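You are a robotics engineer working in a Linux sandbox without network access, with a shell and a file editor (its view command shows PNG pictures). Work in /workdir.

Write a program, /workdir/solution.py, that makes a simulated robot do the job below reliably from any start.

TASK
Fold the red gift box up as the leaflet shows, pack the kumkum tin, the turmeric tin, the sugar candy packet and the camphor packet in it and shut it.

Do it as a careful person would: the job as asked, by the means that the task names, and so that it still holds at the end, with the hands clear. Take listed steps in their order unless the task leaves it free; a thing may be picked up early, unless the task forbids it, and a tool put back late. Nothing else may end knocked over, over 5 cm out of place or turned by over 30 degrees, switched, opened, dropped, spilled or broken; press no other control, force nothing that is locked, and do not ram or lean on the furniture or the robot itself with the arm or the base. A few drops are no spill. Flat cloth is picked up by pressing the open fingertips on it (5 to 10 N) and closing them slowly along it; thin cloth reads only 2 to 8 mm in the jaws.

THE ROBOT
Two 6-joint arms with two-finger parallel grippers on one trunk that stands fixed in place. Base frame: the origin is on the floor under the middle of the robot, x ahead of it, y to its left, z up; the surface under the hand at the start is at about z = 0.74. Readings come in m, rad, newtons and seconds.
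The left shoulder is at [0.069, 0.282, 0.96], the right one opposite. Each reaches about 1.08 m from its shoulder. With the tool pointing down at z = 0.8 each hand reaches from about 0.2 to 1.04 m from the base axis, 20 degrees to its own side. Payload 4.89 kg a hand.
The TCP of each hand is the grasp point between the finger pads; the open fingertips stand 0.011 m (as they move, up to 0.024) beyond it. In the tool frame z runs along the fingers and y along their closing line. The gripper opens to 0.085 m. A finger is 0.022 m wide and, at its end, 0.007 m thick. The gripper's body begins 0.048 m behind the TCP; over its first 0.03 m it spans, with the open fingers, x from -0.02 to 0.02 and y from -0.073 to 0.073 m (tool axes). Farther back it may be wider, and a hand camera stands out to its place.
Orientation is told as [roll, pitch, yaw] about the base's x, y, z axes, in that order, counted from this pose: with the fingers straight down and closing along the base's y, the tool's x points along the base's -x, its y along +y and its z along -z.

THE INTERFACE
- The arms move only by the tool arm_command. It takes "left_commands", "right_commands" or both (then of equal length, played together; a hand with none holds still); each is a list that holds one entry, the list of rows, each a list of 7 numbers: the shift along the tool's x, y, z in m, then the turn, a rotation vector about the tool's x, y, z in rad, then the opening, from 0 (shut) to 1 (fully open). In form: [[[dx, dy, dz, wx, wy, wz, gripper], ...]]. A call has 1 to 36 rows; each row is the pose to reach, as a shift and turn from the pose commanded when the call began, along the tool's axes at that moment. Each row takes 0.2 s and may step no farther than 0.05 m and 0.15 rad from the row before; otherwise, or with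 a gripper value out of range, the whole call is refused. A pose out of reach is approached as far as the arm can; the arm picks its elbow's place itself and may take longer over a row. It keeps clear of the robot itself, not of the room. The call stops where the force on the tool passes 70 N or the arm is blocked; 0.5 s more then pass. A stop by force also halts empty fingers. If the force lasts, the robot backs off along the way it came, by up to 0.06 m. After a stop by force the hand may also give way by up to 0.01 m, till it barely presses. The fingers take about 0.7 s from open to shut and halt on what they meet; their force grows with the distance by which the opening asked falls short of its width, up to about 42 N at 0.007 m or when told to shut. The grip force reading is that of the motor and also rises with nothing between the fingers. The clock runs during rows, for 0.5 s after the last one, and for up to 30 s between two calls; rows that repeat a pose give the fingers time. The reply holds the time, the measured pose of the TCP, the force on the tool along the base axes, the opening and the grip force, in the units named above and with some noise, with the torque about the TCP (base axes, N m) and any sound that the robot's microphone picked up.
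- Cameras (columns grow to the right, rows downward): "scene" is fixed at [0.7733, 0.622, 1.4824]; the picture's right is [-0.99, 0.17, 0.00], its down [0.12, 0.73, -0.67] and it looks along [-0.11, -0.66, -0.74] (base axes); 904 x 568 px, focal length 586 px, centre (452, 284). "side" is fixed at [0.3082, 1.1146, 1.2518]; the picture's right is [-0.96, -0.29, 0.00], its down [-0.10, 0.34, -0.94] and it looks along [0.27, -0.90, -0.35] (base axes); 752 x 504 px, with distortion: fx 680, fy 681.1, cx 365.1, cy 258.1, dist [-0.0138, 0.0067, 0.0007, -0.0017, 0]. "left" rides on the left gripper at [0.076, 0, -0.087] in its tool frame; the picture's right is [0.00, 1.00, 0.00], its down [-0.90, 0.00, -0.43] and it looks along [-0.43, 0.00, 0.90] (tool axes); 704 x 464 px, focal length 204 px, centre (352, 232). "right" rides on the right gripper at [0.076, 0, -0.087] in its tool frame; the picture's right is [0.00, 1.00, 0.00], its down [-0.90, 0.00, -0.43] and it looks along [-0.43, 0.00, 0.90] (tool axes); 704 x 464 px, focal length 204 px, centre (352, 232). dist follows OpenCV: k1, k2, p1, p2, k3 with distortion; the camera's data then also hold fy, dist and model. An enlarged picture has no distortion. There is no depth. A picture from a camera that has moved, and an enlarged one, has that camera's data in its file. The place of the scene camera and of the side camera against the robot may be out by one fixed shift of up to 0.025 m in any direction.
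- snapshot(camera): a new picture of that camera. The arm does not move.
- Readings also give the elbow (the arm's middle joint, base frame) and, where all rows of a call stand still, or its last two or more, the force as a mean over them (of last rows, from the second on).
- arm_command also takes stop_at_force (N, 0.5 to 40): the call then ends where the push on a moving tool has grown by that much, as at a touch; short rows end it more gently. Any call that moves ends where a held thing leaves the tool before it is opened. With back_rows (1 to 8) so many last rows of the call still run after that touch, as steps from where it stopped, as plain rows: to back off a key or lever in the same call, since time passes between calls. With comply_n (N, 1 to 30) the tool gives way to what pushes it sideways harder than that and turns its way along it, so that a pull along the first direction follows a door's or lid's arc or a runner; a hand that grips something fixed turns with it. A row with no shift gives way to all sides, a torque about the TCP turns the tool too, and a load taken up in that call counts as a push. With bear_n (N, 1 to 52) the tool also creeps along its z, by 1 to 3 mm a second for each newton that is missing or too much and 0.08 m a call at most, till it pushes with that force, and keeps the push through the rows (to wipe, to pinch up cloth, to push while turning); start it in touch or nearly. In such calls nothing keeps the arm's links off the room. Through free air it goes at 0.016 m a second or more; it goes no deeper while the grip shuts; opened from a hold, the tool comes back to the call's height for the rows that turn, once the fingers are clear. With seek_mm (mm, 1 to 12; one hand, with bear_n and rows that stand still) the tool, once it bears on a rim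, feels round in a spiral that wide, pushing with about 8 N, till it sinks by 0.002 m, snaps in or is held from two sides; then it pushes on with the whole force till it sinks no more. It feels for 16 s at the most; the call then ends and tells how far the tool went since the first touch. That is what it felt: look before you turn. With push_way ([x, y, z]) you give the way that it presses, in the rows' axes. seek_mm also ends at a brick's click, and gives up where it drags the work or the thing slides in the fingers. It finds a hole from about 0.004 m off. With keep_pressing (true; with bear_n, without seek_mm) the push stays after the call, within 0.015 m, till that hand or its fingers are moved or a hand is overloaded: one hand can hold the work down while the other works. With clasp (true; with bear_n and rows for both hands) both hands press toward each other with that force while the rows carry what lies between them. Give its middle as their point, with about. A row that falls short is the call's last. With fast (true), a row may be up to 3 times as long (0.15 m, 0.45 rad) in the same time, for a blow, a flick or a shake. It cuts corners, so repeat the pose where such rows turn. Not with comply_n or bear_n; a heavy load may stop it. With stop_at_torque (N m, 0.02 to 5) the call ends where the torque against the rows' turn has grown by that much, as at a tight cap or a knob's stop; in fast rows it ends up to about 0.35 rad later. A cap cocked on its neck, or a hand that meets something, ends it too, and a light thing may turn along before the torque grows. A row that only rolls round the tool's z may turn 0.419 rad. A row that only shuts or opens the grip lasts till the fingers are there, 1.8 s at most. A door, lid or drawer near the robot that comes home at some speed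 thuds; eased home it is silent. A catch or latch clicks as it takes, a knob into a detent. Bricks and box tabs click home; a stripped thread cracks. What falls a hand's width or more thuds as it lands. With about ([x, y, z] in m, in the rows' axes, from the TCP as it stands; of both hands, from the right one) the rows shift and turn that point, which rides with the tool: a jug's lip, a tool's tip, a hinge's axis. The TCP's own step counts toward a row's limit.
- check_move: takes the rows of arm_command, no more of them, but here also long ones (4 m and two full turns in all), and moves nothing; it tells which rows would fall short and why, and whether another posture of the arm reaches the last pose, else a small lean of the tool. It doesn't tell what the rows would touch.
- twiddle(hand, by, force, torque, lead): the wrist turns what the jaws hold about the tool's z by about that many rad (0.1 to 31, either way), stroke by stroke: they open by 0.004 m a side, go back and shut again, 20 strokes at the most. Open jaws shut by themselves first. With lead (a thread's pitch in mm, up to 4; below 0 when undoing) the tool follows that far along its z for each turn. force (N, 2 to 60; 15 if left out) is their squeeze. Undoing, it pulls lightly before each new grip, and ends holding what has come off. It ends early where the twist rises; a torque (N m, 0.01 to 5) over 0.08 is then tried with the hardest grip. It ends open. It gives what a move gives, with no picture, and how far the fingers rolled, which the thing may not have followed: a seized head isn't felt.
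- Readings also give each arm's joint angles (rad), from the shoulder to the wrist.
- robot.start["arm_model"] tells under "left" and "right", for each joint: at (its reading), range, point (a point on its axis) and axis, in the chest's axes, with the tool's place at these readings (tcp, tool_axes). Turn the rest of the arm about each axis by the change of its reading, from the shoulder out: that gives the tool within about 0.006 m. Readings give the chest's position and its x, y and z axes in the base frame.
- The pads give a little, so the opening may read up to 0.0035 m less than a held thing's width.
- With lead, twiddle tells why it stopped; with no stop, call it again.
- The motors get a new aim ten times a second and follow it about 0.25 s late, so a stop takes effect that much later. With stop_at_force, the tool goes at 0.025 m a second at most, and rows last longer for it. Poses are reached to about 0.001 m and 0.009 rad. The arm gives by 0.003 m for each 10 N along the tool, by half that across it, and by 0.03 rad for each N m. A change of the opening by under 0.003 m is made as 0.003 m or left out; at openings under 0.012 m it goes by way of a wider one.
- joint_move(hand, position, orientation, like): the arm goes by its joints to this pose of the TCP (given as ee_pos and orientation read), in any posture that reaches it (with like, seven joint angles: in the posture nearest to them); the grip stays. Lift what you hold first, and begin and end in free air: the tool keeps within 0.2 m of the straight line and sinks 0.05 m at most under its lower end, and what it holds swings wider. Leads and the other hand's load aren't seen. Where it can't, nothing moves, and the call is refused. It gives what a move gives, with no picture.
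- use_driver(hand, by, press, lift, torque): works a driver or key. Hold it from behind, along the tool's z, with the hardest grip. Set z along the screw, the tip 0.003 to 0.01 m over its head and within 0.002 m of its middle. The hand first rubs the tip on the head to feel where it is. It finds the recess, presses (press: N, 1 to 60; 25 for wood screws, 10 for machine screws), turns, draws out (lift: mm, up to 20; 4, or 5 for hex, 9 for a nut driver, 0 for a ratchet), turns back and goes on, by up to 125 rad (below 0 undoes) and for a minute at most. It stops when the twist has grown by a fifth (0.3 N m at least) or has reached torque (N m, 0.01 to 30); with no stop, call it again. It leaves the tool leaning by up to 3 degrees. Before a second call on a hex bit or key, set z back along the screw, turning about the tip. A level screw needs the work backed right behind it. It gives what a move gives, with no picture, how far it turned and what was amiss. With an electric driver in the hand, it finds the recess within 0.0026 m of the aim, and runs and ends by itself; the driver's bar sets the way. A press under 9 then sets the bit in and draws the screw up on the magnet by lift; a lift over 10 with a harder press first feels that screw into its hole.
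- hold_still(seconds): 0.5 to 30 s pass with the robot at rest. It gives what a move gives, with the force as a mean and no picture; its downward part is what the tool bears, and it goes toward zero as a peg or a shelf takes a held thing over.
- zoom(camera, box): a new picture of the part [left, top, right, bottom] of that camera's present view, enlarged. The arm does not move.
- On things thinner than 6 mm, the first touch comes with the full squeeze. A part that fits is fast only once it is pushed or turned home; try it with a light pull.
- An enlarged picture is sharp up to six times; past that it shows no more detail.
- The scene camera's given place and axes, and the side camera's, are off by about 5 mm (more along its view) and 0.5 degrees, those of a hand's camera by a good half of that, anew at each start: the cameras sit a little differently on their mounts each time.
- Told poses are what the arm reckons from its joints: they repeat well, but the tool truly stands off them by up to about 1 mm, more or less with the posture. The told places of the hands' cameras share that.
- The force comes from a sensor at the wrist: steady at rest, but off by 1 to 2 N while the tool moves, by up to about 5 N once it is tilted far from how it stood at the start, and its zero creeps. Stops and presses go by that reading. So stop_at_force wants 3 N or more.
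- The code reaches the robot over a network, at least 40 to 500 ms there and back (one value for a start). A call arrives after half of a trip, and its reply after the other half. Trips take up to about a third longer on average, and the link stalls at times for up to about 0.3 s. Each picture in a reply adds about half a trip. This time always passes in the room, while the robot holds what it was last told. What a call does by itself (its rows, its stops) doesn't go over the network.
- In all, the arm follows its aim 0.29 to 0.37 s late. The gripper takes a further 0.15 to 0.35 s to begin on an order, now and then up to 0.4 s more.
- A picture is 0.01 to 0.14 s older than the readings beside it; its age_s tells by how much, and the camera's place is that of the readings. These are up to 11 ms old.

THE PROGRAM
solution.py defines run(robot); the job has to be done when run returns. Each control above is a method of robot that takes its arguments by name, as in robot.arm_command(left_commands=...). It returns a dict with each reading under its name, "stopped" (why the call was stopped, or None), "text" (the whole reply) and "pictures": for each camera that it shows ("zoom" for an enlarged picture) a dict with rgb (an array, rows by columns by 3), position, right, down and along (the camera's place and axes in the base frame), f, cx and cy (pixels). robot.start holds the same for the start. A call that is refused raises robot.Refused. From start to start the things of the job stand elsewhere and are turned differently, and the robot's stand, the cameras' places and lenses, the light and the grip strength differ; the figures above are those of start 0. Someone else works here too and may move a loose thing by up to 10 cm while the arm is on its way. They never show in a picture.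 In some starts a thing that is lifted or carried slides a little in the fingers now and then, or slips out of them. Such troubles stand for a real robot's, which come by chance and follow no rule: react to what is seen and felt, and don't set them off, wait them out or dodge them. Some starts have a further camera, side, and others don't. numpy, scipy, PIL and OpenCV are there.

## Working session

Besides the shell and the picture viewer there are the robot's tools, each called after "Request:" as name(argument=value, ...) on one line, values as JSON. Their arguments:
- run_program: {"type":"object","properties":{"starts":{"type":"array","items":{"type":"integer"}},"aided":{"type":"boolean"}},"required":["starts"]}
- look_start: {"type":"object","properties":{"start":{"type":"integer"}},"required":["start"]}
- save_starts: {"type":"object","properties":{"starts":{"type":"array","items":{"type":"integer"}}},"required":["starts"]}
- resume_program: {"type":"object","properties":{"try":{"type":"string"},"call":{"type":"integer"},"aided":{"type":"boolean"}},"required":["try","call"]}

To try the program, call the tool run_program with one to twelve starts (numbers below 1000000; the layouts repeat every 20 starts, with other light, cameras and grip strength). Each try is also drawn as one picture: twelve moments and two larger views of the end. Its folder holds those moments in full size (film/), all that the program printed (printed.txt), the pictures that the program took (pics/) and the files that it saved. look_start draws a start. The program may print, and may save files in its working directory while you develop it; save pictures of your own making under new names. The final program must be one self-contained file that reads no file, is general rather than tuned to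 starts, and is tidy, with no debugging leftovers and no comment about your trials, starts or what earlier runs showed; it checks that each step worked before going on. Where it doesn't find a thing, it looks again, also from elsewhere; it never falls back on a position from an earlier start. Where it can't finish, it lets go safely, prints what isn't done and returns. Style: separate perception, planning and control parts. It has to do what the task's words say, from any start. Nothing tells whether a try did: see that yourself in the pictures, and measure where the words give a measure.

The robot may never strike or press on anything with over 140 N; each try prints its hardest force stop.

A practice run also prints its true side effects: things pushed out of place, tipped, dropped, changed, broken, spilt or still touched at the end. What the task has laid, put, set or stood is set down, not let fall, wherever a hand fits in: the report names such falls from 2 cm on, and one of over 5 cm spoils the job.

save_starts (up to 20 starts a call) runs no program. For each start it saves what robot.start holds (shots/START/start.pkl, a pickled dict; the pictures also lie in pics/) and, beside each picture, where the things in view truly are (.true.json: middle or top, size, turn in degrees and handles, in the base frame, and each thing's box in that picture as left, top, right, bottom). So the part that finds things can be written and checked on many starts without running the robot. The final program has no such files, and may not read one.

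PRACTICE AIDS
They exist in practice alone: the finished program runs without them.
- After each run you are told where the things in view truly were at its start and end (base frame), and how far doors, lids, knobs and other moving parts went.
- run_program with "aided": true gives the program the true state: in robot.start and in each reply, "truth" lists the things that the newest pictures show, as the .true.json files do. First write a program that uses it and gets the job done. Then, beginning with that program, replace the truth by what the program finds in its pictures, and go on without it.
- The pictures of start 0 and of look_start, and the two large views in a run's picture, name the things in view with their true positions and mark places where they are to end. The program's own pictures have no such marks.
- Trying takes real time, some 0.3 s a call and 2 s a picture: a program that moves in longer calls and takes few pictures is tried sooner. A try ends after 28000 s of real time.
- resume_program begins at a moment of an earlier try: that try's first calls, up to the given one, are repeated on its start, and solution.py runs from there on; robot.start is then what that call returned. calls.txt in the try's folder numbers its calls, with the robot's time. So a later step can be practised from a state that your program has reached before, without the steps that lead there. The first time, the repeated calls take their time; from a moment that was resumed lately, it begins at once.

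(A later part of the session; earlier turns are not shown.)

```bash
cd /workdir && cat dev/see.py
```

```text
# ---------------------------------------------------------------- the things

CARD = 3.0
HALF_X, HALF_Y, WALL = 93.3, 56.3, 55.3
LID, FLAP, SIDE = 109.4, 49.0, 115.2


def both_halves(*corners):
    return [*corners, *[(-x, y) for x, y in reversed(corners)]]


def blank_panels():
    """name: (parent, a point on the crease, its axis, outline), as they lie in the flat blank."""
    panels = {
        "floor": (None, (0, 0), (1, 0), both_halves((93.3, -56.3), (93.3, 56.3))),
        "front": ("floor", (0, -56.3), (-1, 0), both_halves((9, -111.3), (90, -111.3), (90, -56.3))),
        "back": ("floor", (0, 56.3), (1, 0), both_halves((90, 56.3), (90, 111.6))),
        "lid": ("back", (0, 111.6), (1, 0), both_halves((82, 111.6), (82, 221))),
        "flap": ("lid", (0, 221), (1, 0), both_halves((77.5, 221), (77.5, 250), (72, 264), (57, 270))),
    }
    ear = [(90, 58.8), (138, 58.8), (138, 94.3), (117, 107.8), (90, 109.8)]
    wing = [(82, 114), (92, 117), (102, 124), (115, 140), (128, 162), (128, 198), (82, 214)]
    for side, s in (("right", 1), ("left", -1)):
        for name, parent, outline in (
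                ("front ear", "front", [(x, -y) for x, y in ear]), ("back ear", "back", ear), ("wing", "lid", wing),
                ("outer", "floor", [(93.3, -57), (148.3, -57), (148.3, 57), (93.3, 57)]),
                ("top", f"{side} outer", [(148.3, -53.5), (155.2, -53.5), (155.2, 53.5), (148.3, 53.5)]),
                ("inner", f"{side} top", [(155.2, -53.5), (208.5, -51), (208.5, 51), (155.2, 53.5)])):
            panels[f"{side} {name}"] = (parent, (s * outline[0][0], 0), (0, -s), [(s * x, y) for x, y in outline])
    return panels


PANELS = blank_panels()


def box_faces(state, eye=None):
    """The panels' outlines in the base frame; state holds x, y, yaw and the creases' angles.
    With eye, each is the face of the card that is seen from there."""
    poses, faces = {None: (spin(0, 0, state["yaw"]), np.array([state["x"], state["y"], TABLE + CARD / 2]))}, {}
    for name, (parent, point, axis, outline) in PANELS.items():
        axes, origin = poses[parent]
        fold, point = spin(*(state.get(name, 0.0) * np.array([*axis, 0]))), np.array([*point, 0])
        axes, origin = poses[name] = axes @ fold, origin + axes @ (point - fold @ point)
        faces[name] = np.array(outline) @ axes[:, :2].T + origin
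        if eye is not None:
            faces[name] += axes[:, 2] * np.sign((eye - origin) @ axes[:, 2]) * CARD / 2
    return faces


class Item(NamedTuple):
    name: str
    colour: str
    length: float
    width: float
    height: float

    @property
    def round(self):
        return self.length == self.width

    def faces(self, state, eye=None):
        rim = np.array([(cos(a), sin(a)) for a in range(0, 360, 15)] if self.round else
                       [(1, 1), (-1, 1), (-1, -1), (1, -1)]) * [self.length / 2, self.width / 2]
        rim = rim @ turn2(state["yaw"]).T + [state["x"], state["y"]]
        foot, top = (np.c_[rim, np.full(len(rim), TABLE + state.get("z", 0.0) + z)] for z in (0, self.height))
        faces = {i: np.array([foot[i - 1], foot[i], top[i], top[i - 1]]) for i in range(len(rim))}
        return {"top": top, **faces}

    def footprint(self, state):
        rim = self.faces(state)["top"][:, :2]
        return np.linspace(rim, np.roll(rim, 1, 0), 9).reshape(-1, 2)


SUGAR = Item("sugar candy packet", "white", 75, 48, 24)
CAMPHOR = Item("camphor packet", "green", 52, 38, 22)
KUMKUM = Item("kumkum tin", "crimson", 43, 43, 24)
TURMERIC = Item("turmeric tin", "yellow", 43, 43, 24)
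ITEMS = (SUGAR, CAMPHOR, KUMKUM, TURMERIC)


# ---------------------------------------------------------------- perception

MOUNT = ("right", "down", "along", "pitch", "pan", "roll")
GRID = 3.0
GRID_X, GRID_Y = np.arange(120, 1200, GRID), np.arange(-690, 750, GRID)


class View:
    """A picture of a hand's camera, sorted into colours."""

    def __init__(self, hand, picture):
        self.hand = hand
        self.place = 1000 * np.array(picture["position"])
        self.axes = np.array([picture["right"], picture["down"], picture["along"]])
        self.f, self.centre = picture["f"], np.array([picture["cx"], picture["cy"]]) - 0.5
        r, g, b = cv2.split(cv2.GaussianBlur(picture["rgb"].astype(np.float32), (0, 0), 0.7))
        self.shape = r.shape
        warm = (r - b > 0.25 * r) & (g - b > 0.25 * (r - b)) & (g - b < 0.5 * (r - b))
        light = np.median(r[warm]) if warm.any() else 130.0
        pale, hue = (b - 0.62 * r) / (r + 10), (g - b) / (np.abs(r - b) + 8)
        brown = np.median(hue[warm]) if warm.any() else 0.32
        self.colours = {name: np.clip(5 * score, -1, 1) for name, score in {
            "red": (0.67 * r - 2 * g + b - 3) / (r + 10),
            "crimson": np.minimum(2.4 * (0.62 * brown - hue), 2 * (r - 1.2 * g - 3) / (r + 10)),
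            "yellow": np.minimum(g - 0.55 * r - 0.45 * b - 2, r - 0.95 * g) * 2 / (r + 10),
            "green": (g - 0.98 * r - 2) / (g + 10),
            "white": np.minimum(pale, (b - 0.7 * light) / light),
            "wood": np.minimum.reduce([-pale + 0.12, (2 * g - b - 0.67 * r) / (r + 10),
                                       (0.55 * r + 0.45 * b - g) * 2 / (r + 10)]),
        }.items()}
        self.colours["crimson"] = cv2.morphologyEx(self.colours["crimson"], cv2.MORPH_CLOSE,
                                                   cv2.getStructuringElement(cv2.MORPH_ELLIPSE, (9, 9)))
        self.colours["gold"] = np.clip(hue, 0, 0.6)
        dark = (np.maximum(r, g) < 0.62 * light) & (np.abs(r - g) < 0.16 * r + 2) & (b > 0.55 * r)
        dark = cv2.morphologyEx(dark.astype(np.uint8), cv2.MORPH_OPEN, np.ones((7, 7)))
        self.hidden = cv2.dilate(dark, np.ones((9, 9))).astype(np.float32)

    def project(self, points, state):
        """Pixels of base points; state holds how the camera sits off its told place."""
        mount = [state.get((self.hand, part), 0.0) for part in MOUNT]
        seen = ((points - self.place) @ self.axes.T - mount[:3]) @ spin(*mount[3:])
        return self.centre + self.f * seen[..., :2] / np.maximum(seen[..., 2:], 1.0)

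    def sample(self, image, pixels, outside):
        return cv2.remap(image, pixels.astype(np.float32), None, cv2.INTER_LINEAR, borderValue=outside)

    def silhouette(self, faces, state):
        mask = np.zeros(self.shape, np.float32)
        for face in faces.values():
            cv2.fillPoly(mask, [np.int32(np.clip(self.project(face, state), -3e4, 3e4) * 16)], 1, shift=4)
        return mask

    def behind(self, faces, state):
        """This view without what the faces cover."""
        view = copy.copy(self)
        view.hidden = np.maximum(self.hidden, cv2.dilate(self.silhouette(faces, state), np.ones((5, 5))))
        return view


def top_view(views, mounts, colour, height, xs=GRID_X, ys=GRID_Y):
    """How much each grid cell at that height has the colour: 1 to -1, and 0 where it isn't seen."""
    cells = np.stack(np.broadcast_arrays(xs[:, None], ys, TABLE + height), -1)
    total, count = 0, 0
    for view in views:
        pixels = view.project(cells, mounts)
        seen = 1 - view.sample(view.hidden, pixels, 1)
        total, count = total + seen * view.sample(view.colours[colour], pixels, 0), count + seen
    return total / np.maximum(count, 1)


def search(chart, faces, turns, margin):
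    """The place and turn at which the faces best cover the chart's colour, with none around them."""
    best = (-2.0, None)
    for yaw in turns:
        outlines = [face[:, 1::-1] / GRID for face in faces({"x": 0, "y": 0, "yaw": yaw}).values()]
        half = int(max(np.abs(outline).max() for outline in outlines) + margin / GRID + 2)
        inside = np.zeros((2 * half + 1,) * 2, np.uint8)
        for outline in outlines:
            cv2.fillPoly(inside, [np.int32((outline + half) * 16)], 1, shift=4)
        around = (cv2.distanceTransform(1 - inside, cv2.DIST_L2, 3) <= margin / GRID) & (inside == 0)
        match = cv2.filter2D(chart, -1, np.float32(inside / inside.sum() - around / around.sum()) / 2,
                             borderType=cv2.BORDER_CONSTANT)
        i, j = np.unravel_index(match.argmax(), match.shape)
        if match[i, j] > best[0]:
            best = (float(match[i, j]), {"x": GRID_X[i], "y": GRID_Y[j], "yaw": float(yaw)})
    return best


def sweep(views, faces, colour, guess, choices):
    """Tries the values that choices lists for each entry in turn, and keeps those that cover most of the colour.
    What the views don't tell stays as guessed."""
    evidence = [view.colours[colour] * (1 - view.hidden) for view in views]

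    def cover(state):
        return sum(cv2.mean(seen * view.silhouette(faces(state, view.place), state))[0]
                   for view, seen in zip(views, evidence))

    state = dict(guess)
    for name, values in choices:
        scores = np.array([cover({**state, name: value}) for value in values])
        state[name] = float(values[np.argmax(scores / (abs(scores.max()) + 1e-9) - 4e-5 * np.abs(values - guess[name]))])
    return state


def find_ring(views, mounts, near, height, reach):
    """How clear the gold ring on the kumkum tin's lid is, and its place, within reach of a place."""
    steps = np.arange(-reach - 22.0, reach + 23.0)
    gold = top_view(views, mounts, "gold", height, near["x"] + steps, near["y"] + steps)
    i, j = np.mgrid[-22:23, -22:23]
    radius, sector = np.hypot(i, j), (np.arctan2(i, j) * 3 / math.pi + 6).astype(int) % 6
    ring, field = np.exp(-((radius - 18.3) / 1.2) ** 2), (radius > 11) & (radius < 15.5)

    def mean(weights):
        return cv2.filter2D(gold, -1, np.float32(weights / weights.sum()))[22:-22, 22:-22]

    contrast = np.sort([mean(ring * (sector == k)) - mean(field * (sector == k)) for k in range(6)], 0)
    match = contrast[1:4].mean(0) - np.maximum(mean(field) - 0.28, 0)
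    i, j = np.unravel_index(match.argmax(), match.shape)
    return float(match[i, j]), {"x": near["x"] + i - reach, "y": near["y"] + j - reach, "yaw": 0.0}


class Outline:
    """Points on the border of a model as one view shows it, and where the colour really ends there."""

    def __init__(self, view, faces, state, colour, span):
        self.view, self.faces = view, faces
        shapes = faces(state, view.place)
        mask = view.silhouette(shapes, state)
        first, second, share, names, offset = [], [], [], [], 0
        for name, shape in shapes.items():
            pixels = view.project(shape, state)
            for i in range(len(shape)):
                n = int(np.clip(np.linalg.norm(pixels[i] - pixels[i - 1]) / 3, 1, 40))
                first += [offset + i] * n
                second += [offset + (i - 1) % len(shape)] * n
                share += list((np.arange(n) + 0.5) / n)
                names += [name] * n
            offset += len(shape)
        self.first, self.second, self.share = np.array(first), np.array(second), np.array(share)[:, None]
        corners = view.project(np.vstack(list(shapes.values())), state)
        normal = (corners[self.first] - corners[self.second])[:, ::-1] * [1, -1]
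        normal /= np.linalg.norm(normal, axis=1, keepdims=True) + 1e-9
        pixels = self.pixels(state)

        def across(image, steps, outside=0):
            return view.sample(image, pixels[:, None] + normal[:, None] * np.array(steps)[:, None], outside)

        normal *= np.sign(across(mask, [-2.0]) - across(mask, [2.0]))
        steps = np.arange(-span, span + 0.1, 0.5)
        border = (across(mask, [1.5, 2.5, 4.0]).max(1) < 0.5) & (across(mask, [-1.5, -3.0]).min(1) > 0.5)
        keep = border & (across(view.hidden, steps, 1).max(1) < 0.5)
        profile = across(view.colours[colour], steps)
        last = np.cumsum(profile, 1).argmax(1).clip(0, len(steps) - 2)
        before, after = (profile[np.arange(len(last)), last + i] for i in (0, 1))
        self.found = ((before > 0) & (after <= 0))[keep]
        edge = steps[last] + 0.5 * before / np.maximum(before - after, 1e-6)
        self.edge, self.normal = (pixels + normal * edge[:, None])[keep], normal[keep]
        self.first, self.second, self.share = self.first[keep], self.second[keep], self.share[keep]
        self.names = np.array(names, object)[keep]

    def pixels(self, state):
        corners = np.vstack(list(self.faces(state, self.view.place).values()))
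        return self.view.project(corners[self.first] * self.share + corners[self.second] * (1 - self.share), state)

    def misses(self, state):
        miss = ((self.pixels(state) - self.edge) * self.normal).sum(1) + state.get("blur", 0.0)
        return np.where(self.found, miss, 99.0)


def fit(views, faces, colour, guess, spread, spans=(14, 9, 5, 4)):
    """Adjusts the entries of guess that spread names till the model's border lies on the colour's.
    Returns the state, and for each face whether its border points were met."""
    spread = {**spread, "blur": 0.5}
    names, scale = list(spread), np.array(list(spread.values()), float)
    start = np.array([guess.get(name, 0.0) for name in names])
    values = start.copy()

    def state(values):
        return {**guess, **dict(zip(names, values))}

    def misses(values):
        return np.concatenate([outline.misses(state(values)) for outline in outlines])

    for span in spans:
        outlines = [Outline(view, faces, state(values), colour, span) for view in views]
        miss, origin = misses(values), values
        slope = np.array([(misses(values + 0.02 * step) - miss) / 0.02 for step in np.diag(scale)]).T
        for _ in range(6):
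            weight = 0.3 / (1 + ((miss + slope @ ((values - origin) / scale)) / (span / 5)) ** 2)
            values = origin - scale * np.linalg.solve((slope.T * weight) @ slope + np.eye(len(scale)),
                                                      (slope.T * weight) @ miss + (origin - start) / scale)
    result = state(values)
    del result["blur"]
    return result, Support(np.concatenate([outline.names for outline in outlines]), np.abs(misses(values)) < 1.5)


class Support(NamedTuple):
    names: np.ndarray
    met: np.ndarray

    def share(self, *faces):
        """The part of the faces' visible border (of all, if none is named) that the picture bears out."""
        met = self.met[[name in faces for name in self.names]] if faces and len(self.met) else self.met
        return met.sum() / max(len(met), 8)


class Eyes:
    """Finds the things with the two hand cameras."""

    def __init__(self, robot):
        self.robot = robot
        self.mounts = {}

    def view(self, hand):
        return View(hand, self.robot.snapshot(camera=hand)["pictures"][hand])

    def closer(self, view, near, radius):
        """An enlarged picture of a place, from a camera that still stands as in view."""
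        around = np.array([near["x"], near["y"], TABLE + 15]) + radius * np.vstack([view.axes[:2], -view.axes[:2]])
        pixels = np.clip(view.project(around, self.mounts), 0, view.shape[::-1]).astype(int)
        if np.ptp(pixels, axis=0).min() < 16:
            return view
        picture = self.robot.zoom(camera=view.hand, box=[*pixels.min(0).tolist(), *pixels.max(0).tolist()])
        return View(view.hand, picture["pictures"]["zoom"])

    def find_blank(self, views):
        """The flat blank, or None. Its outline also tells how the cameras sit on the hands."""
        score, guess = search(top_view(views, self.mounts, "red", CARD), box_faces, range(0, 360, 5), 20)
        mounts = {(hand, part): size for hand in HANDS for part, size in zip(MOUNT, (2.5, 2.5, 2.5, 0.3, 0.3, 0.3))}
        state, support = fit(views, box_faces, "red", guess, {"x": 20, "y": 20, "yaw": 5, **mounts})
        if score < 0.5 or support.share() < 0.65:
            return None
        self.mounts = {name: state[name] for name in mounts}
        return self._own(state)

    def table_edge(self, views, box):
        """The x of the table's near edge."""
        views = [view.behind(box_faces(box), self.mounts) for view in views]
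        wood = top_view(views, self.mounts, "wood", 0)[GRID_X < box["x"] + 30][:, np.abs(GRID_Y) < 480]
        step = np.where(wood[4:] * wood[:-4] != 0, wood[4:] - wood[:-4], 0).sum(1)
        i = 3 + step[3:-4].argmax()
        return float(np.average(GRID_X[i - 1:i + 6], weights=step[i - 3:i + 4].clip(1e-6)))

    def box(self, views, last, creases=()):
        """The box near where it was last, with the named creases measured anew; or None."""
        state = {**self.mounts, **last}
        place = [(name, last[name] + np.arange(-half, half + 1, step))
                 for name, half, step in (("x", 120, 8), ("y", 120, 8), ("yaw", 45, 5))]
        angles = [(name, last.get(name, 0.0) + np.arange(-135, 91, 7.5)) for name in creases]
        for choices in (angles, 2 * place + angles + place):
            guess = sweep(views, box_faces, "red", {**dict.fromkeys(creases, 0.0), **state}, choices)
            spread = {"x": 6, "y": 6, "yaw": 2, **dict.fromkeys(creases, 4),
                      **{name: 2 for name in ("front", "back", "lid") if last.get(name) and name not in creases}}
            if last.get("back") and "lid" not in spread:
                spread["lid"] = 3
            found, support = fit(views, box_faces, "red", guess, spread, spans=(8, 5, 4, 3))
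            self.share = support.share()
            if support.share() > 0.55:
                return self._own(found)
        return None

    def item(self, item, views, near, reach=20):
        """The item, measured near a place; or None."""
        if item is KUMKUM:
            score, state = find_ring(views, self.mounts, near, near.get("z", 0.0) + item.height, reach)
            self.share = score
            return {**near, **state} if score > 0.1 else None
        state, support = fit(views, item.faces, item.colour, {**self.mounts, **near},
                             {"x": 8, "y": 8, "yaw": 8}, spans=(12, 7, 4, 3))
        self.share = support.share()
        return self._own(state) if support.share() > 0.45 else None

    def find_item(self, item, views, box, edge):
        """The item anywhere on the table beside the box; or None."""
        views = [view.behind(box_faces(box), self.mounts) for view in views]
        colour = top_view(views, self.mounts, item.colour, 0.8 * item.height)
        wood = top_view(views, self.mounts, "wood", 0)
        chart = np.float32(np.where(colour > -0.6, colour + 0.6, -np.clip(wood + 0.3, -0.5, 1)) * (colour != 0))
        chart[(GRID_X < edge) | (GRID_X > edge + 600)] = 0
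        for _ in range(4):
            score, guess = search(chart, item.faces, [0] if item.round else range(0, 180, 15), 18)
            if score < 0.55:
                return None
            state = guess if item is KUMKUM else self.item(item, views, guess)
            if state:
                return state
            chart[np.hypot(GRID_X[:, None] - guess["x"], GRID_Y - guess["y"]) < 50] = 0
        return None

    def packed(self, item, views, box, near=None):
        """The item on the floor of the open box; or None."""
        faces = box_faces(box)
        views = [view.behind({name: faces[name] for name in ("front", f"{view.hand} outer", f"{view.hand} top")},
                             self.mounts) for view in views]
        if item is KUMKUM:
            return self.item(item, views, {"x": box["x"], "y": box["y"], "z": CARD}, 70)
        chart = top_view(views, self.mounts, item.colour, CARD + 0.8 * item.height)
        chart[np.hypot(GRID_X[:, None] - box["x"], GRID_Y - box["y"]) > 100] = 0
        score, guess = search(chart, item.faces, [0] if item.round else range(0, 180, 10), 10)
        return self.item(item, views, {**guess, "z": CARD}) if score > 0.3 else None

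    @staticmethod
    def _own(state):
        return {name: float(value) for name, value in state.items() if isinstance(name, str)}
```

```bash
cd /workdir; ls runs | tail -12; ls dev tmp | head -120
```

```text
039_start19
040_start19
041_start19
042_start12
042_start18
042_start6
042_start7
043_start7
044_start0
044_start12
044_start19
044_start7
dev:
core.py
dbg.py
e1.py
e2.py
e3.py
e4.py
e5.py
f1.py
f10.py
f11.py
f12.py
f13.py
f14.py
f15.py
f2.py
f3.py
f4.py
f4b.py
f5.py
f6.py
f7.py
f8.py
f9.py
g1.py
g2.py
geo.py
job.py
last.sh
lib.py
mk.sh
p2.py
p3.py
paths.py
plan.py
rect.py
run.py
see.py
steps.py

tmp:
a.png
b.png
col.py
col2.py
g.png
grip.png
hs0.png
hs1.png
it.png
leaf.png
m0.png
m1.png
m2.png
m3.png
m4.png
res.py
s1.py
s2.py
s3.py
s4.py
s5.py
t1.py
t2.py
t3.py
t4.py
t5.py
t6.py
t7.py
top.png
```

View /workdir/start0/pics/000_scene.png

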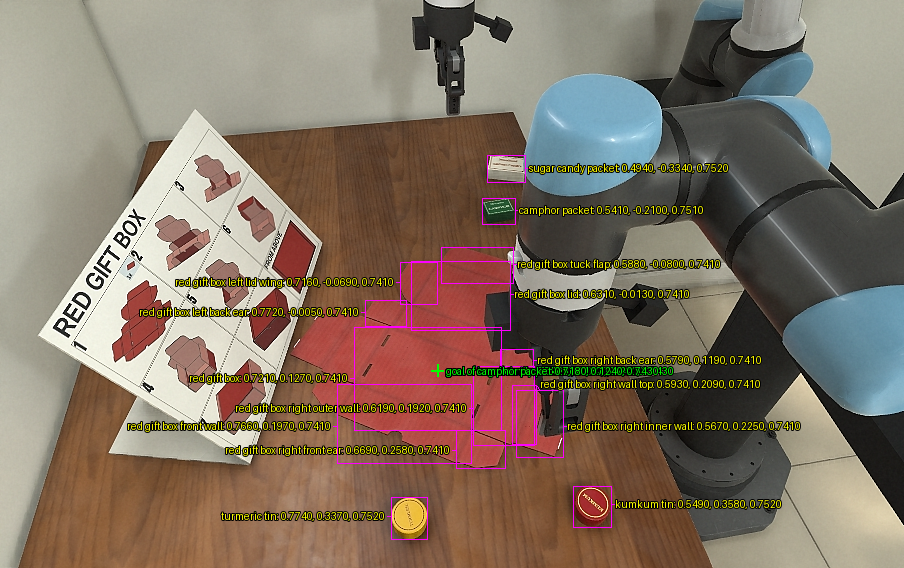

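```bash
cd /workdir && ls runs/044_start0 && cat runs/044_start0/log.txt | cut -c1-260; echo; cat runs/044_start19/log.txt | tail -32 | cut -c1-230
```

```text
calls.txt
film
film.png
log.txt
pics
printed.txt
saves.json
solution.py
texts.txt
== 0 find the things (call 0)
  [1] move 2s r:[ 579.7 -199.8  325. ] e0.4 F[-0.5  0.  -0.2] w85.3 l:[579.8 199.9 324.8] e0.3 F[-0.6  0.   0.7] w85.3 red(721,127,741,147,0) sug(494,-334,752,161,0) cam(541,-210,751,-175,0) kum(549,358,752,-55,0) tur(774,337,752,-82,0) 
  [4] move 7s r:[ 679.9 -300.2  324.5] e0.5 F[-0.5  0.8  0. ] w85.3 l:[680.2 300.3 324.8] e0.4 F[-0.2 -0.   0.7] w85.3 
  [6] find_blank err [0.9 1.1] 0.4
  [6] table_edge 425.0
  [6] item 0.89 sug err [ 0.7 -0.8] 1
  [6] find_item sug err [ 0.7 -0.8] 1
  [6] item 0.94 cam err [-0.8 -0.4] -0
  [6] find_item cam err [-0.8 -0.4] -0
  [6] find_item kum err [-3. -4.] 0
  [6] item 0.86 tur err [-1.6  0.5] 0
  [6] find_item tur err [-1.6  0.5] 0
== 1 lay the blank out (call 6)
  [7] move 14s r:[-30.5 380.6 106.3] e0.3 F[0.5 0.1 0.3] w53.6 
  [9] item 0.89 cam err [ 0.6 -0.1] -0
  [10] move 16s r:[-31.7 380.1  39.3] e0.6 F[ 0.5 -0.2 -0.2] w53.6 
  [11] move 19s r:[-31.5 380.1  11.6] e0.8 F[0.3 0.2 0.9] w53.6 
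  [12] move 21s r:[-31.5 380.2  10.9] e0.6 F[-0.   0.1 -0.1] w37.7 cam(540,-211,752,-175,0) 
  [13] move 23s r:[-31.2 380.   45.7] e0.6 F[ 0.8  0.  -0.8] w37.7 cam(540,-211,787,-175,0) 
  [14] move 25s r:[-163.   449.5   21.3] e0.5 F[0.2 0.4 0.1] w37.7 cam(613,-340,762,-175,0) 
  [15] move 27s r:[-163.4  449.7    9.7] e0.4 F[0.5 0.2 1.4] w37.7 cam(614,-341,751,-175,0) 
  [16] move 29s r:[-163.4  449.8    9.8] e0.5 F[0.9 0.4 0.1] w41.5 
  [17] move 30s r:[-148.3  461.5   94.9] e0.7 F[ 0.5 -0.  -0.7] w41.5 
  [18] move 35s l:[  69.2 -206.   110. ] e0.1 F[ 0.1 -0.2  0.9] w58.3 
  [20] item 0.57 tur err [-0.6 -0.2] 0
  [21] move 37s l:[  67.9 -206.    43.6] e0.6 F[-0.1 -0.3  1.4] w58.3 
  [22] move 40s l:[  68.  -206.3   15.2] e0.3 F[ 0.2 -0.6  1.3] w58.3 
  [23] move 42s l:[  68.4 -206.2   14.8] e0.4 F[ 0.9 -0.2  0.4] w42.3 tur(773,338,752,-81,0) 
  [24] move 44s l:[  68.2 -206.3   50.2] e0.4 F[0.4 0.  0.1] w42.3 tur(774,338,788,-81,0) 
  [25] move 46s l:[ 128.4 -266.1   25.3] e0.3 F[0.2 0.  0.6] w42.3 tur(755,420,763,-81,0) 
  [26] move 47s l:[ 128.6 -266.2   14.3] e0.0 F[ 0.3 -0.3  1.6] w42.3 tur(755,421,752,-81,0)  STOP stopped in row 1 (left hand): the force on the too
  [27] move 50s l:[ 128.7 -265.9   14.5] e0.4 F[0.4 0.  1.3] w47.3 
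  [28] move 51s l:[ 145.  -254.6   99.5] e0.7 F[0.1 0.1 0.4] w47.3 
  [29] move 54s l:[ 145.3 -143.6  169.3] e1.0 F[ 0.1 -0.4  0.6] w0.0 r:[-70.  192.9 168.9] e1.1 F[0.6 0.3 0.5] w0.0 
  [31] box lr 0.88 err [0.7 0.7] 0.5 
  [32] move 58s r:[-160.    74.6   68.8] e1.7 F[ 0.  -0.7  0.6] w0.0 l:[159.  -73.4  69.6] e0.6 F[-0.1 -0.5  1. ] w0.0 
  [34] box lr 0.82 err [0. 1.] 0.4 
  [35] move 60s r:[-160.5   74.1    9. ] e1.6 F[ 0.7 -0.3  0.6] w0.0 l:[159.  -73.6   9.3] e0.9 F[-0.4 -0.   1.3] w0.0 
  [36] move 62s r:[-160.3   74.1    1.8] e3.9 F[1.7 2.4 9.7] w0.0 l:[159.4 -73.2   0.9] e2.9 F[2.  0.7 8.8] w0.0 
  [37] move 66s r:[-126.7   78.2    1.8] e4.9 F[-8.5 -0.1  4.3] w0.0 l:[195.1 160.1   0.5] e1.7 F[ 8.1 -4.8 10.9] w0.0 red(627,45,742,-176,0) 
  [38] move 68s r:[-130.4   75.1   68.7] e1.4 F[ 0.4 -0.4 -0.5] w0.0 l:[201.6 163.5  68.7] e1.5 F[0.1 0.1 0. ] w0.0 red(627,45,742,-175,0) 
  [39] move 71s l:[  25.7 -202.6  169.5] e1.0 F[ 0.7 -0.   0.8] w0.0 r:[ 64.  194.5 169.5] e0.6 F[ 0.9 -0.   0.2] w0.0 
  [41] box lr 0.85 err [0.2 0.4] -0.2 
  [42] move 74s l:[  27.7 -202.3  169.7] e0.9 F[ 0.5 -0.4  0.6] w0.0 r:[ 60.8 195.5 169.4] e1.0 F[ 0.3 -0.9 -0.2] w0.0 
  [44] box lr 0.85 err [0.3 0.5] -0.2 
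  [45] move 78s r:[154.   78.8  68.8] e1.3 F[ 0.1 -0.4  0.3] w0.0 l:[-154.9  -78.2   68.9] e1.2 F[-0.1 -0.2  0.5] w0.0 
  [47] box lr 0.69 err [0.7 0.3] -0.1 
  [48] move 81s r:[154.   78.9   9.2] e1.1 F[0.4 0.4 0.6] w0.0 l:[-155.2  -78.2    9.2] e1.1 F[0.4 0.1 0.8] w0.0 
  [49] move 83s r:[154.   79.1   1.8] e3.9 F[ 2.   1.2 11.2] w0.0 l:[-155.1  -78.2    0.9] e3.0 F[ 1.9 -1.3  7.8] w0.0 
  [50] move 87s r:[ 69.3 176.7   1.7] e0.0 F[0.6 1.7 0.9] w0.0 l:[   5.2 -142.9    1. ] e0.0 F[ 0.3 -1.4  0.4] w0.0 red(591,24,742,-122,0)  STOP stopped in row 17 (right hand): the force on the t
SETBACK stopped in row 17 (right hand): the force on the tool passed its limit at 70 N (the readings are from after the stop); the commanded pose is now the measured one

  [54] move 98s r:[199.1 -47.  169.8] e0.8 F[-0.3  0.8  0.1] w0.0 
  [55] box r 0.82 err [-1.3  2.6] 0.4 
  [56] move 100s l:[-9.7 15.5 10.9] e0.6 F[0.2 0.4 0.4] w0.0 
  [57] move 102s l:[-9.5 15.5  1. ] e6.5 F[-2.3 -5.7 18.2] w0.0 red(517,-1,741,-90,0) 
  [58] move 104s r:[  24.3 -124.    11.7] e0.8 F[-0.4 -0.5 -0.8] w0.0 red(518,-1,741,-90,0) 
  [59] move 107s r:[  24.  -108.9  -18.6] e1.7 F[ 0.3 -1.3 -1.1] w0.0 
  [60] move 113s r:[ 24.3 -27.9  31.8] e3.1 F[ 0.  -9.1  1.9] w0.0 red(520,-2,741,-89,0) rfe=-4 f=137 lfe=-4
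  [61] move 117s r:[ 24.2 -15.7  20.5] e8.7 F[  3.  -11.4  19.9] w0.0 red(523,-2,741,-89,0) rfe=-69 f=158 lo=1 lfe=-69
  [62] wait 122s r:[ 24.1 -15.5  20.4] e8.6 F[  3.  -11.2  19.9] w0.0 rfe=-72 lfe=-72
  [63] move 125s r:[  23.7 -102.7   99.8] e1.0 F[-0.1 -0.3 -1.4] w0.0 rfe=-39 f=93 lfe=-39
  [64] move 128s l:[-199.4  -45.   170. ] e0.6 F[0.3 0.2 0. ] w0.0 red(522,-2,742,-89,0) 
  [65] move 130s l:[-199.5  -44.8  170. ] e0.6 F[ 0.6 -0.  -0.1] w0.0 r:[199.7 -45.7 170.5] e0.9 F[0.2 0.  0. ] w0.0 
  [67] box lr 0.85 err [-2.9  1.1] 0.2 f=92(93)
== 3 lift the back wall (call 67)
  [68] move 134s l:[ -0.1 -19.8  99.3] e0.7 F[-0.3  0.1  1.1] w0.0 
  [69] move 136s r:[199.8 -45.6 169.9] e0.7 F[-0.1  0.1  0.2] w0.0 
  [70] box r 0.92 err [-2.6  1.1] 0.1 f=91(93)
  [71] move 138s l:[  0.1 -19.8  10.3] e0.7 F[-0.2  0.6  1. ] w0.0 
  [72] move 140s l:[  0.1 -19.3   1.5] e7.0 F[-1.9 -2.6 19.1] w0.0 red(522,-2,741,-89,0) 
  [73] move 144s r:[-25.2 278.7   9.5] e0.7 F[0.2 0.5 0.1] w59.5 
  [74] move 145s r:[-25.3 277.9   2.5] e4.6 F[ 0.5 -2.7  9.5] w60.0 
  [75] move 147s r:[-24.8 269.4   2.7] e2.0 F[-0.5  8.6  2.2] w59.5 
  [76] move 150s r:[-24.6 264.5  49.1] e1.9 F[-2.   5.4  0. ] w59.5 lid=7 b=6 tuck=2
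  [77] move 152s r:[ 38.1 265.2  24. ] e1.1 F[-0.1  1.1 -0.6] w59.5 
  [78] move 156s r:[ 37.3 132.8 185.7] e0.8 F[-0.7  1.  -1. ] w59.5 lid=13 b=59 tuck=4
  [79] move 158s r:[ 29.5 268.5 137.7] e1.1 F[-1.4 -0.1 -0.5] w59.5 b=21 tuck=1
  [80] move 161s l:[-199.2  -45.5  170.1] e1.0 F[ 0.3 -0.1 -0.1] w0.0 red(527,-2,763,-89,22) lid=-0
  [81] move 165s l:[-199.2  -45.1  169.9] e0.8 F[ 0.  -0.1 -0.2] w0.0 r:[199.5 -44.9 169.8] e0.5 F[0.2 0.1 0.1] w0.0 
  [83] box lr 0.38 None 
  [84] move 169s l:[-199.4  -45.7  300.2] e1.0 F[-0.3 -0.5  0.4] w0.0 r:[199.4 -45.3 300.2] e0.7 F[-0.  -0.5  0.6] w0.0 
  [86] box lr 0.45 None 
SETBACK the box isn't seen
```

```bash
cd /workdir && sed -n '/== 2/,$p' runs/044_start7/log.txt | cut -c1-200
```

```text
== 2 fold the front wall (call 52)
  [53] move 81s l:[ -8.9  15.7 100.4] e1.4 F[-0.4  1.   0.8] w0.0 
  [54] move 82s r:[198.8 -48.4 170.1] e0.8 F[-0.4  0.2 -0.2] w0.0 
  [55] box r 0.82 err [0.2 1.3] -0.1 
  [56] move 84s l:[-8.2 15.7 11.1] e2.0 F[0.  0.8 1.3] w0.0 
  [57] move 86s l:[-8.4 15.9  1. ] e6.8 F[-1.1 -3.8 18.8] w0.0 red(466,0,741,-89,0) 
  [58] move 88s r:[  23.8 -123.9   11.9] e0.6 F[-0.3  0.3  0.3] w0.0 
  [59] move 90s r:[  23.6 -107.3  -17.9] e0.4 F[0.1 0.2 0.2] w0.0 
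  [60] move 96s r:[ 23.5 -27.   32.4] e2.3 F[-0.3 -5.4  2.2] w0.0 red(468,-1,741,-89,0) lfe=-1 rfe=-1 f=135
  [61] move 100s r:[ 23.4 -15.6  19.4] e7.7 F[ 2.4 -8.6 16.8] w0.0 red(470,-1,741,-88,0) lfe=-65 lo=1 rfe=-65 f=157
  [62] wait 104s r:[ 23.4 -15.4  19.1] e7.4 F[ 2.1 -7.8 16.8] w0.0 lfe=-69 rfe=-69
  [63] move 107s r:[  23.9 -102.1  100. ] e0.4 F[ 0.6  0.6 -0.2] w0.0 lfe=-37 rfe=-37 f=92
  [64] move 110s l:[-198.5  -44.5  169.5] e1.7 F[ 0.7 -0.   0.3] w0.0 red(469,-1,742,-88,0) 
  [65] move 112s l:[-199.   -44.7  169.6] e1.1 F[ 0.7 -0.2  0.1] w0.0 r:[199.6 -45.7 170.6] e1.0 F[ 0.6 -0.1 -0.1] w0.0 
  [67] box lr 0.78 err [-0.3  0. ] -0.4 f=93(92)
== 3 lift the back wall (call 67)
  [68] move 114s l:[  1.6 -19.7 100.6] e1.7 F[0.3 0.5 0.6] w0.0 
  [69] move 116s r:[199.7 -45.2 169.5] e0.6 F[-0.1  0.3  0. ] w0.0 
  [70] box r 0.87 err [-2.2  0.8] -0.6 f=92(92)
  [71] move 117s l:[  2.  -19.6  11.5] e2.1 F[ 0.9 -0.   0.4] w0.0 
  [72] move 119s l:[  2.4 -18.7   1.5] e7.5 F[ 0.9 -0.2 15.7] w0.0 red(469,-1,741,-88,0) 
  [73] move 122s r:[-25.3 278.7  10.3] e0.5 F[ 0.   0.8 -0.2] w60.0 
  [74] move 124s r:[-25.2 278.9   0.6] e2.6 F[ 0.7 -1.1  4.7] w60.5 
  [75] move 125s r:[-25.6 269.4   0.9] e2.1 F[-1.6  5.6  0.7] w60.5 
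  [76] move 127s r:[-25.1 263.9  48.2] e1.2 F[0.8 4.7 0. ] w60.0 lid=7 b=7 tuck=2
  [77] move 129s r:[ 37.8 265.5  22.6] e0.6 F[ 0.   1.  -0.4] w60.0 lid=6
  [78] move 132s r:[ 37.6 132.9 183.8] e0.4 F[0.5 1.7 0.1] w60.0 lid=18 b=55 tuck=4
  [79] move 135s r:[ 30.  268.8 138.6] e0.5 F[0.5 0.5 0.2] w60.0 b=21 tuck=1
  [80] move 137s l:[-198.6  -45.1  169.8] e1.4 F[-0.1 -0.3  0.3] w0.0 red(469,-1,742,-88,0) lid=5
  [81] move 140s l:[-198.3  -45.1  169.5] e1.8 F[ 0.1 -0.3  0.3] w0.0 r:[199.8 -45.6 169.9] e0.7 F[ 0.4 -0.4  0. ] w0.0 
  [83] box lr 0.77 err [-0.2 -0.2] -0.4 b=23(21) f=93(92) lid=2(5)
== 4 fold the back wall (call 83)
  [84] move 143s l:[-138.8  -19.8   99.6] e1.3 F[1.  0.2 0.7] w0.0 
  [85] move 144s r:[199.5 -45.5 170. ] e0.7 F[-0.1  0.5 -0.3] w0.0 
  [86] box r 0.84 err [-1.2  0.7] -0.5 f=93(92) b=23(21) lid=2(5)
  [87] move 146s l:[-138.   -19.1   11.3] e2.2 F[0.8 0.1 1. ] w0.0 
  [88] move 147s l:[-137.9  -19.4    1.6] e7.4 F[ 0.7 -2.  22.6] w0.0 lo=-0 lt=1
  [89] move 153s r:[ 29.8 -66.5 151.2] e0.4 F[0.1 1.2 0. ] w60.5 red(468,-1,742,-89,0) lid=14 tuck=2
  [90] move 155s r:[-0.1 29.4 37.4] e1.0 F[-0.1  0.8  2.9] w60.7 red(468,-1,741,-89,0) lid=5 b=128
  [91] move 160s r:[-0.8 17.9 23.6] e13.3 F[ 2.   8.3 27.2] w65.3 rbe=-28 b=150 lbe=-28
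  [92] wait 166s r:[-0.7 14.8 18.1] e7.0 F[ 1.8  4.6 22.1] w61.7 rbe=-69 lid=-8 b=160 lbe=-69 f=81
  [94] move 170s r:[200.3 119.5  91.6] e0.8 F[-0.7  0.1 -0.3] w0.0 red(468,-1,742,-89,0) rbe=-32 lid=0 b=93 lbe=-32
  [95] move 172s l:[-199.3  -45.4  169.8] e0.8 F[-0.1 -0.3  0. ] w0.0 red(468,0,742,-89,0) 
  [96] move 174s l:[-199.4  -45.2  169.5] e0.8 F[-0.3 -0.5 -0. ] w0.0 r:[200.5 -44.3 170.2] e0.9 F[ 0.2 -0.6  0.2] w0.0 
  [98] box lr 0.73 err [ 0.3 -0.2] 0.2 b=91(93) lid=3(0) f=85(81)
== 5 move the box off the edge (call 98)
  [99] move 177s r:[  0.3 -72.4  12.4] e0.6 F[-0.5 -0.2 -0.5] w79.7 
  [100] move 180s r:[ 0.5  4.4 11.3] e0.8 F[-0.6 -0.3 -0.4] w79.7 red(531,1,741,-90,0) b=88 f=86
  [101] move 181s r:[ -0.2 -72.7 101.8] e0.3 F[-0.1  0.2 -0.6] w79.7 tuck=1
  [102] move 184s l:[-200.1  -45.6  169. ] e1.2 F[0.1 0.1 0.2] w0.0 r:[199.9 -44.3 169.8] e0.7 F[ 0.5 -0.1  0.1] w0.0 
  [104] box lr 0.82 err [0.9 0.4] 0.0 f=88(86) b=87(88) lid=1(0)
== 6 fold the right ears (call 104)
  [105] move 187s l:[-47.7  -4.9  99.6] e0.5 F[ 0.1 -0.2  0.5] w0.0 
  [106] move 188s r:[199.9 -44.4 169.9] e0.6 F[-0.  -0.1  0. ] w0.0 
  [107] box r 0.84 err [-0.1  1.2] -0.1 f=89(86) b=88(88) lid=1(0)
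  [108] move 190s l:[-48.3  -4.9   9.8] e1.2 F[ 0.2 -0.2  0.2] w0.0 
  [109] move 192s l:[-48.5  -4.7   2.8] e8.3 F[-2.5 -5.3 22.1] w0.0 
  [110] move 196s r:[ 118.6 -115.4   16.6] e0.9 F[ 0.4  0.9 -0.2] w0.0 
  [111] move 197s r:[121.2 -59.2  16.9] e0.3 F[ 0.3 -0.5 -0.4] w0.0 rfe=23 f=88
  [112] move 200s r:[ 60.9 -30.4  16.8] e0.7 F[1.1 1.1 0.1] w0.0 rfe=154
  [113] wait 201s r:[ 61.  -30.6  17.1] e0.6 F[ 1.   1.2 -0.3] w0.0 f=86
  [114] move 203s r:[175.3 -28.3  30.5] e0.7 F[ 0.6  0.3 -0.5] w0.0 rfe=84
  [115] move 206s r:[117.8 117.1  17.1] e1.1 F[ 0.8  0.6 -0.1] w0.0 red(532,1,741,-90,0) 
  [116] move 207s r:[121.9  60.9  16.8] e1.6 F[-0.   1.6 -0.2] w0.0 rbe=16
  [117] move 210s r:[60.9 32.  17.2] e0.8 F[1.4 0.  0.2] w0.0 rbe=158 b=85
  [118] wait 211s r:[60.9 31.9 17.2] e0.8 F[ 1.4 -0.1  0. ] w0.0 
  [119] move 213s r:[175.1  29.6  29.6] e1.0 F[ 0.4  0.5 -0.6] w0.0 rbe=86
  [120] move 216s r:[200.5 -44.2 169.7] e1.0 F[ 0.5 -0.2 -0.2] w0.0 
  [121] box r 0.85 err [ 0.5 -0.1] -0.2 rfe=87(84) rbe=87(86) f=88(86) b=84(85) lid=-0(0)
== 7 fold the left ears (call 121)
  [122] move 220s l:[-199.8  -45.4  169.2] e0.9 F[0.1 0.  0.2] w0.0 red(531,1,741,-90,0) 
  [123] move 223s r:[ 48.1  -4.4 100. ] e0.6 F[-0.1  0.8  0.1] w0.0 
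  [124] move 224s l:[-199.8  -45.4  169.2] e1.0 F[-0.1  0.2  0.1] w0.0 
  [125] box l 0.93 err [ 1.  -0.4] 0.1 f=89(86) b=83(85) lid=1(0)
  [126] move 226s r:[48.3 -4.4 11.3] e0.8 F[-0.6  0.3 -0.1] w0.0 
  [127] move 227s r:[48.2 -3.8  2.3] e7.8 F[ 1.9 -4.5 20.2] w0.0 
  [128] move 231s l:[-118.  -115.8   16.2] e0.8 F[ 0.6 -0.1  0.6] w0.0 red(532,1,741,-90,0) 
  [129] move 233s l:[-121.6  -59.2   15.8] e1.3 F[ 0.7 -0.8  0.8] w0.0 lfe=20
  [130] move 236s l:[-60.8 -30.6  15.8] e1.3 F[-0.6  0.1  1.2] w0.0 lfe=157
  [131] wait 237s l:[-60.8 -30.6  15.7] e1.4 F[-0.4  0.3  1.4] w0.0 
  [132] move 239s l:[-175.8  -29.1   29.1] e1.3 F[-0.2 -0.2  0.8] w0.0 lfe=86
  [133] move 241s l:[-118.4  116.6   16.3] e1.0 F[ 0.5 -0.2  0.8] w0.0 
  [134] move 243s l:[-121.5   59.7   16.3] e0.8 F[0.3 0.7 0.1] w0.0 lbe=23
  [135] move 246s l:[-60.8  32.   15.8] e1.4 F[ 0.8 -1.5  0.5] w0.0 b=86 lbe=155
  [136] wait 247s l:[-60.9  31.6  16.1] e1.1 F[ 0.3 -1.1 -0.2] w0.0 lbe=154
  [137] move 249s l:[-175.5   28.5   29.2] e1.0 F[ 0.6 -0.4  0.3] w0.0 b=85 lbe=84
  [138] move 253s l:[-174.9   90.4   35.6] e0.6 F[-0.1 -0.3  1. ] w0.0 b=91
  [139] move 257s l:[-174.4  -90.5   34.8] e1.4 F[ 0.9 -0.4  0.4] w0.0 
  [140] move 260s l:[-198.9  -45.3  169. ] e1.5 F[-1.1 -1.1  0.2] w0.0 
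  [141] box l 0.70 err [ 0.8 -0.8] 0.2 lfe=87(86) lbe=95(84) f=89(86) b=84(91) lid=2(0)
== 8 fold and lock the left side (call 141)
  [142] move 263s l:[-216.2   16.1    9.1] e0.9 F[-0.6 -0.9  0.8] w43.7 
  [143] move 265s l:[-216.    16.1    1.1] e3.2 F[-0.8 -1.8 11.2] w44.4 
  [144] move 266s l:[-208.1   16.2    1.3] e3.1 F[-10.8  -1.2   5.6] w43.7 
  [145] move 268s l:[-202.2   16.1   31.2] e1.4 F[-5.1 -0.5  0.4] w43.7 li=10 lo=5 lt=11
  [146] move 270s l:[-204.1  -32.1    7.5] e1.6 F[ 0.5 -2.9 -1.2] w43.9 li=6 lo=9 lt=7
  [147] move 277s l:[-98.4  -3.4  92.9] e1.4 F[-0.1  0.2  0.6] w52.3 b=89 lfe=89 li=3 lo=88 lt=4
  [148] move 281s l:[-70.6  -3.2  19.6] e1.2 F[-0.8  0.9  4.1] w24.7 li=59 lbe=90 lo=90 lt=99
  [149] move 284s l:[-86.7  -3.1  20.2] e3.6 F[ 6.8 -0.1  4.2] w18.7 red(532,2,741,-90,0) li=84 lo=89 lt=83
  [150] move 288s l:[-87.4  -3.8  64.2] e1.0 F[-0.3  0.   0.4] w0.0 lfe=86 li=52 lbe=86 lo=50 lt=64
  [151] move 289s l:[-86.1  -4.3  59.8] e9.0 F[-0.2 -5.3 23.6] w0.0 red(533,2,741,-90,0) lfe=88 li=63 lo=52 lt=57
  [152] move 290s l:[-89.3  -4.5  88.5] e1.7 F[-0.5 -0.6 -0.2] w0.0 lfe=86 li=44 lo=51 lt=53
  [153] move 292s l:[-198.8  -45.2  168.7] e1.8 F[-1.  -0.9  0.3] w0.0 
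  [154] box l 0.86 err [ 0.5 -1. ] -0.1 lo=49(51) f=89(86) b=86(89) lid=4(0)
SETBACK the left outer stands at 49 degrees
```

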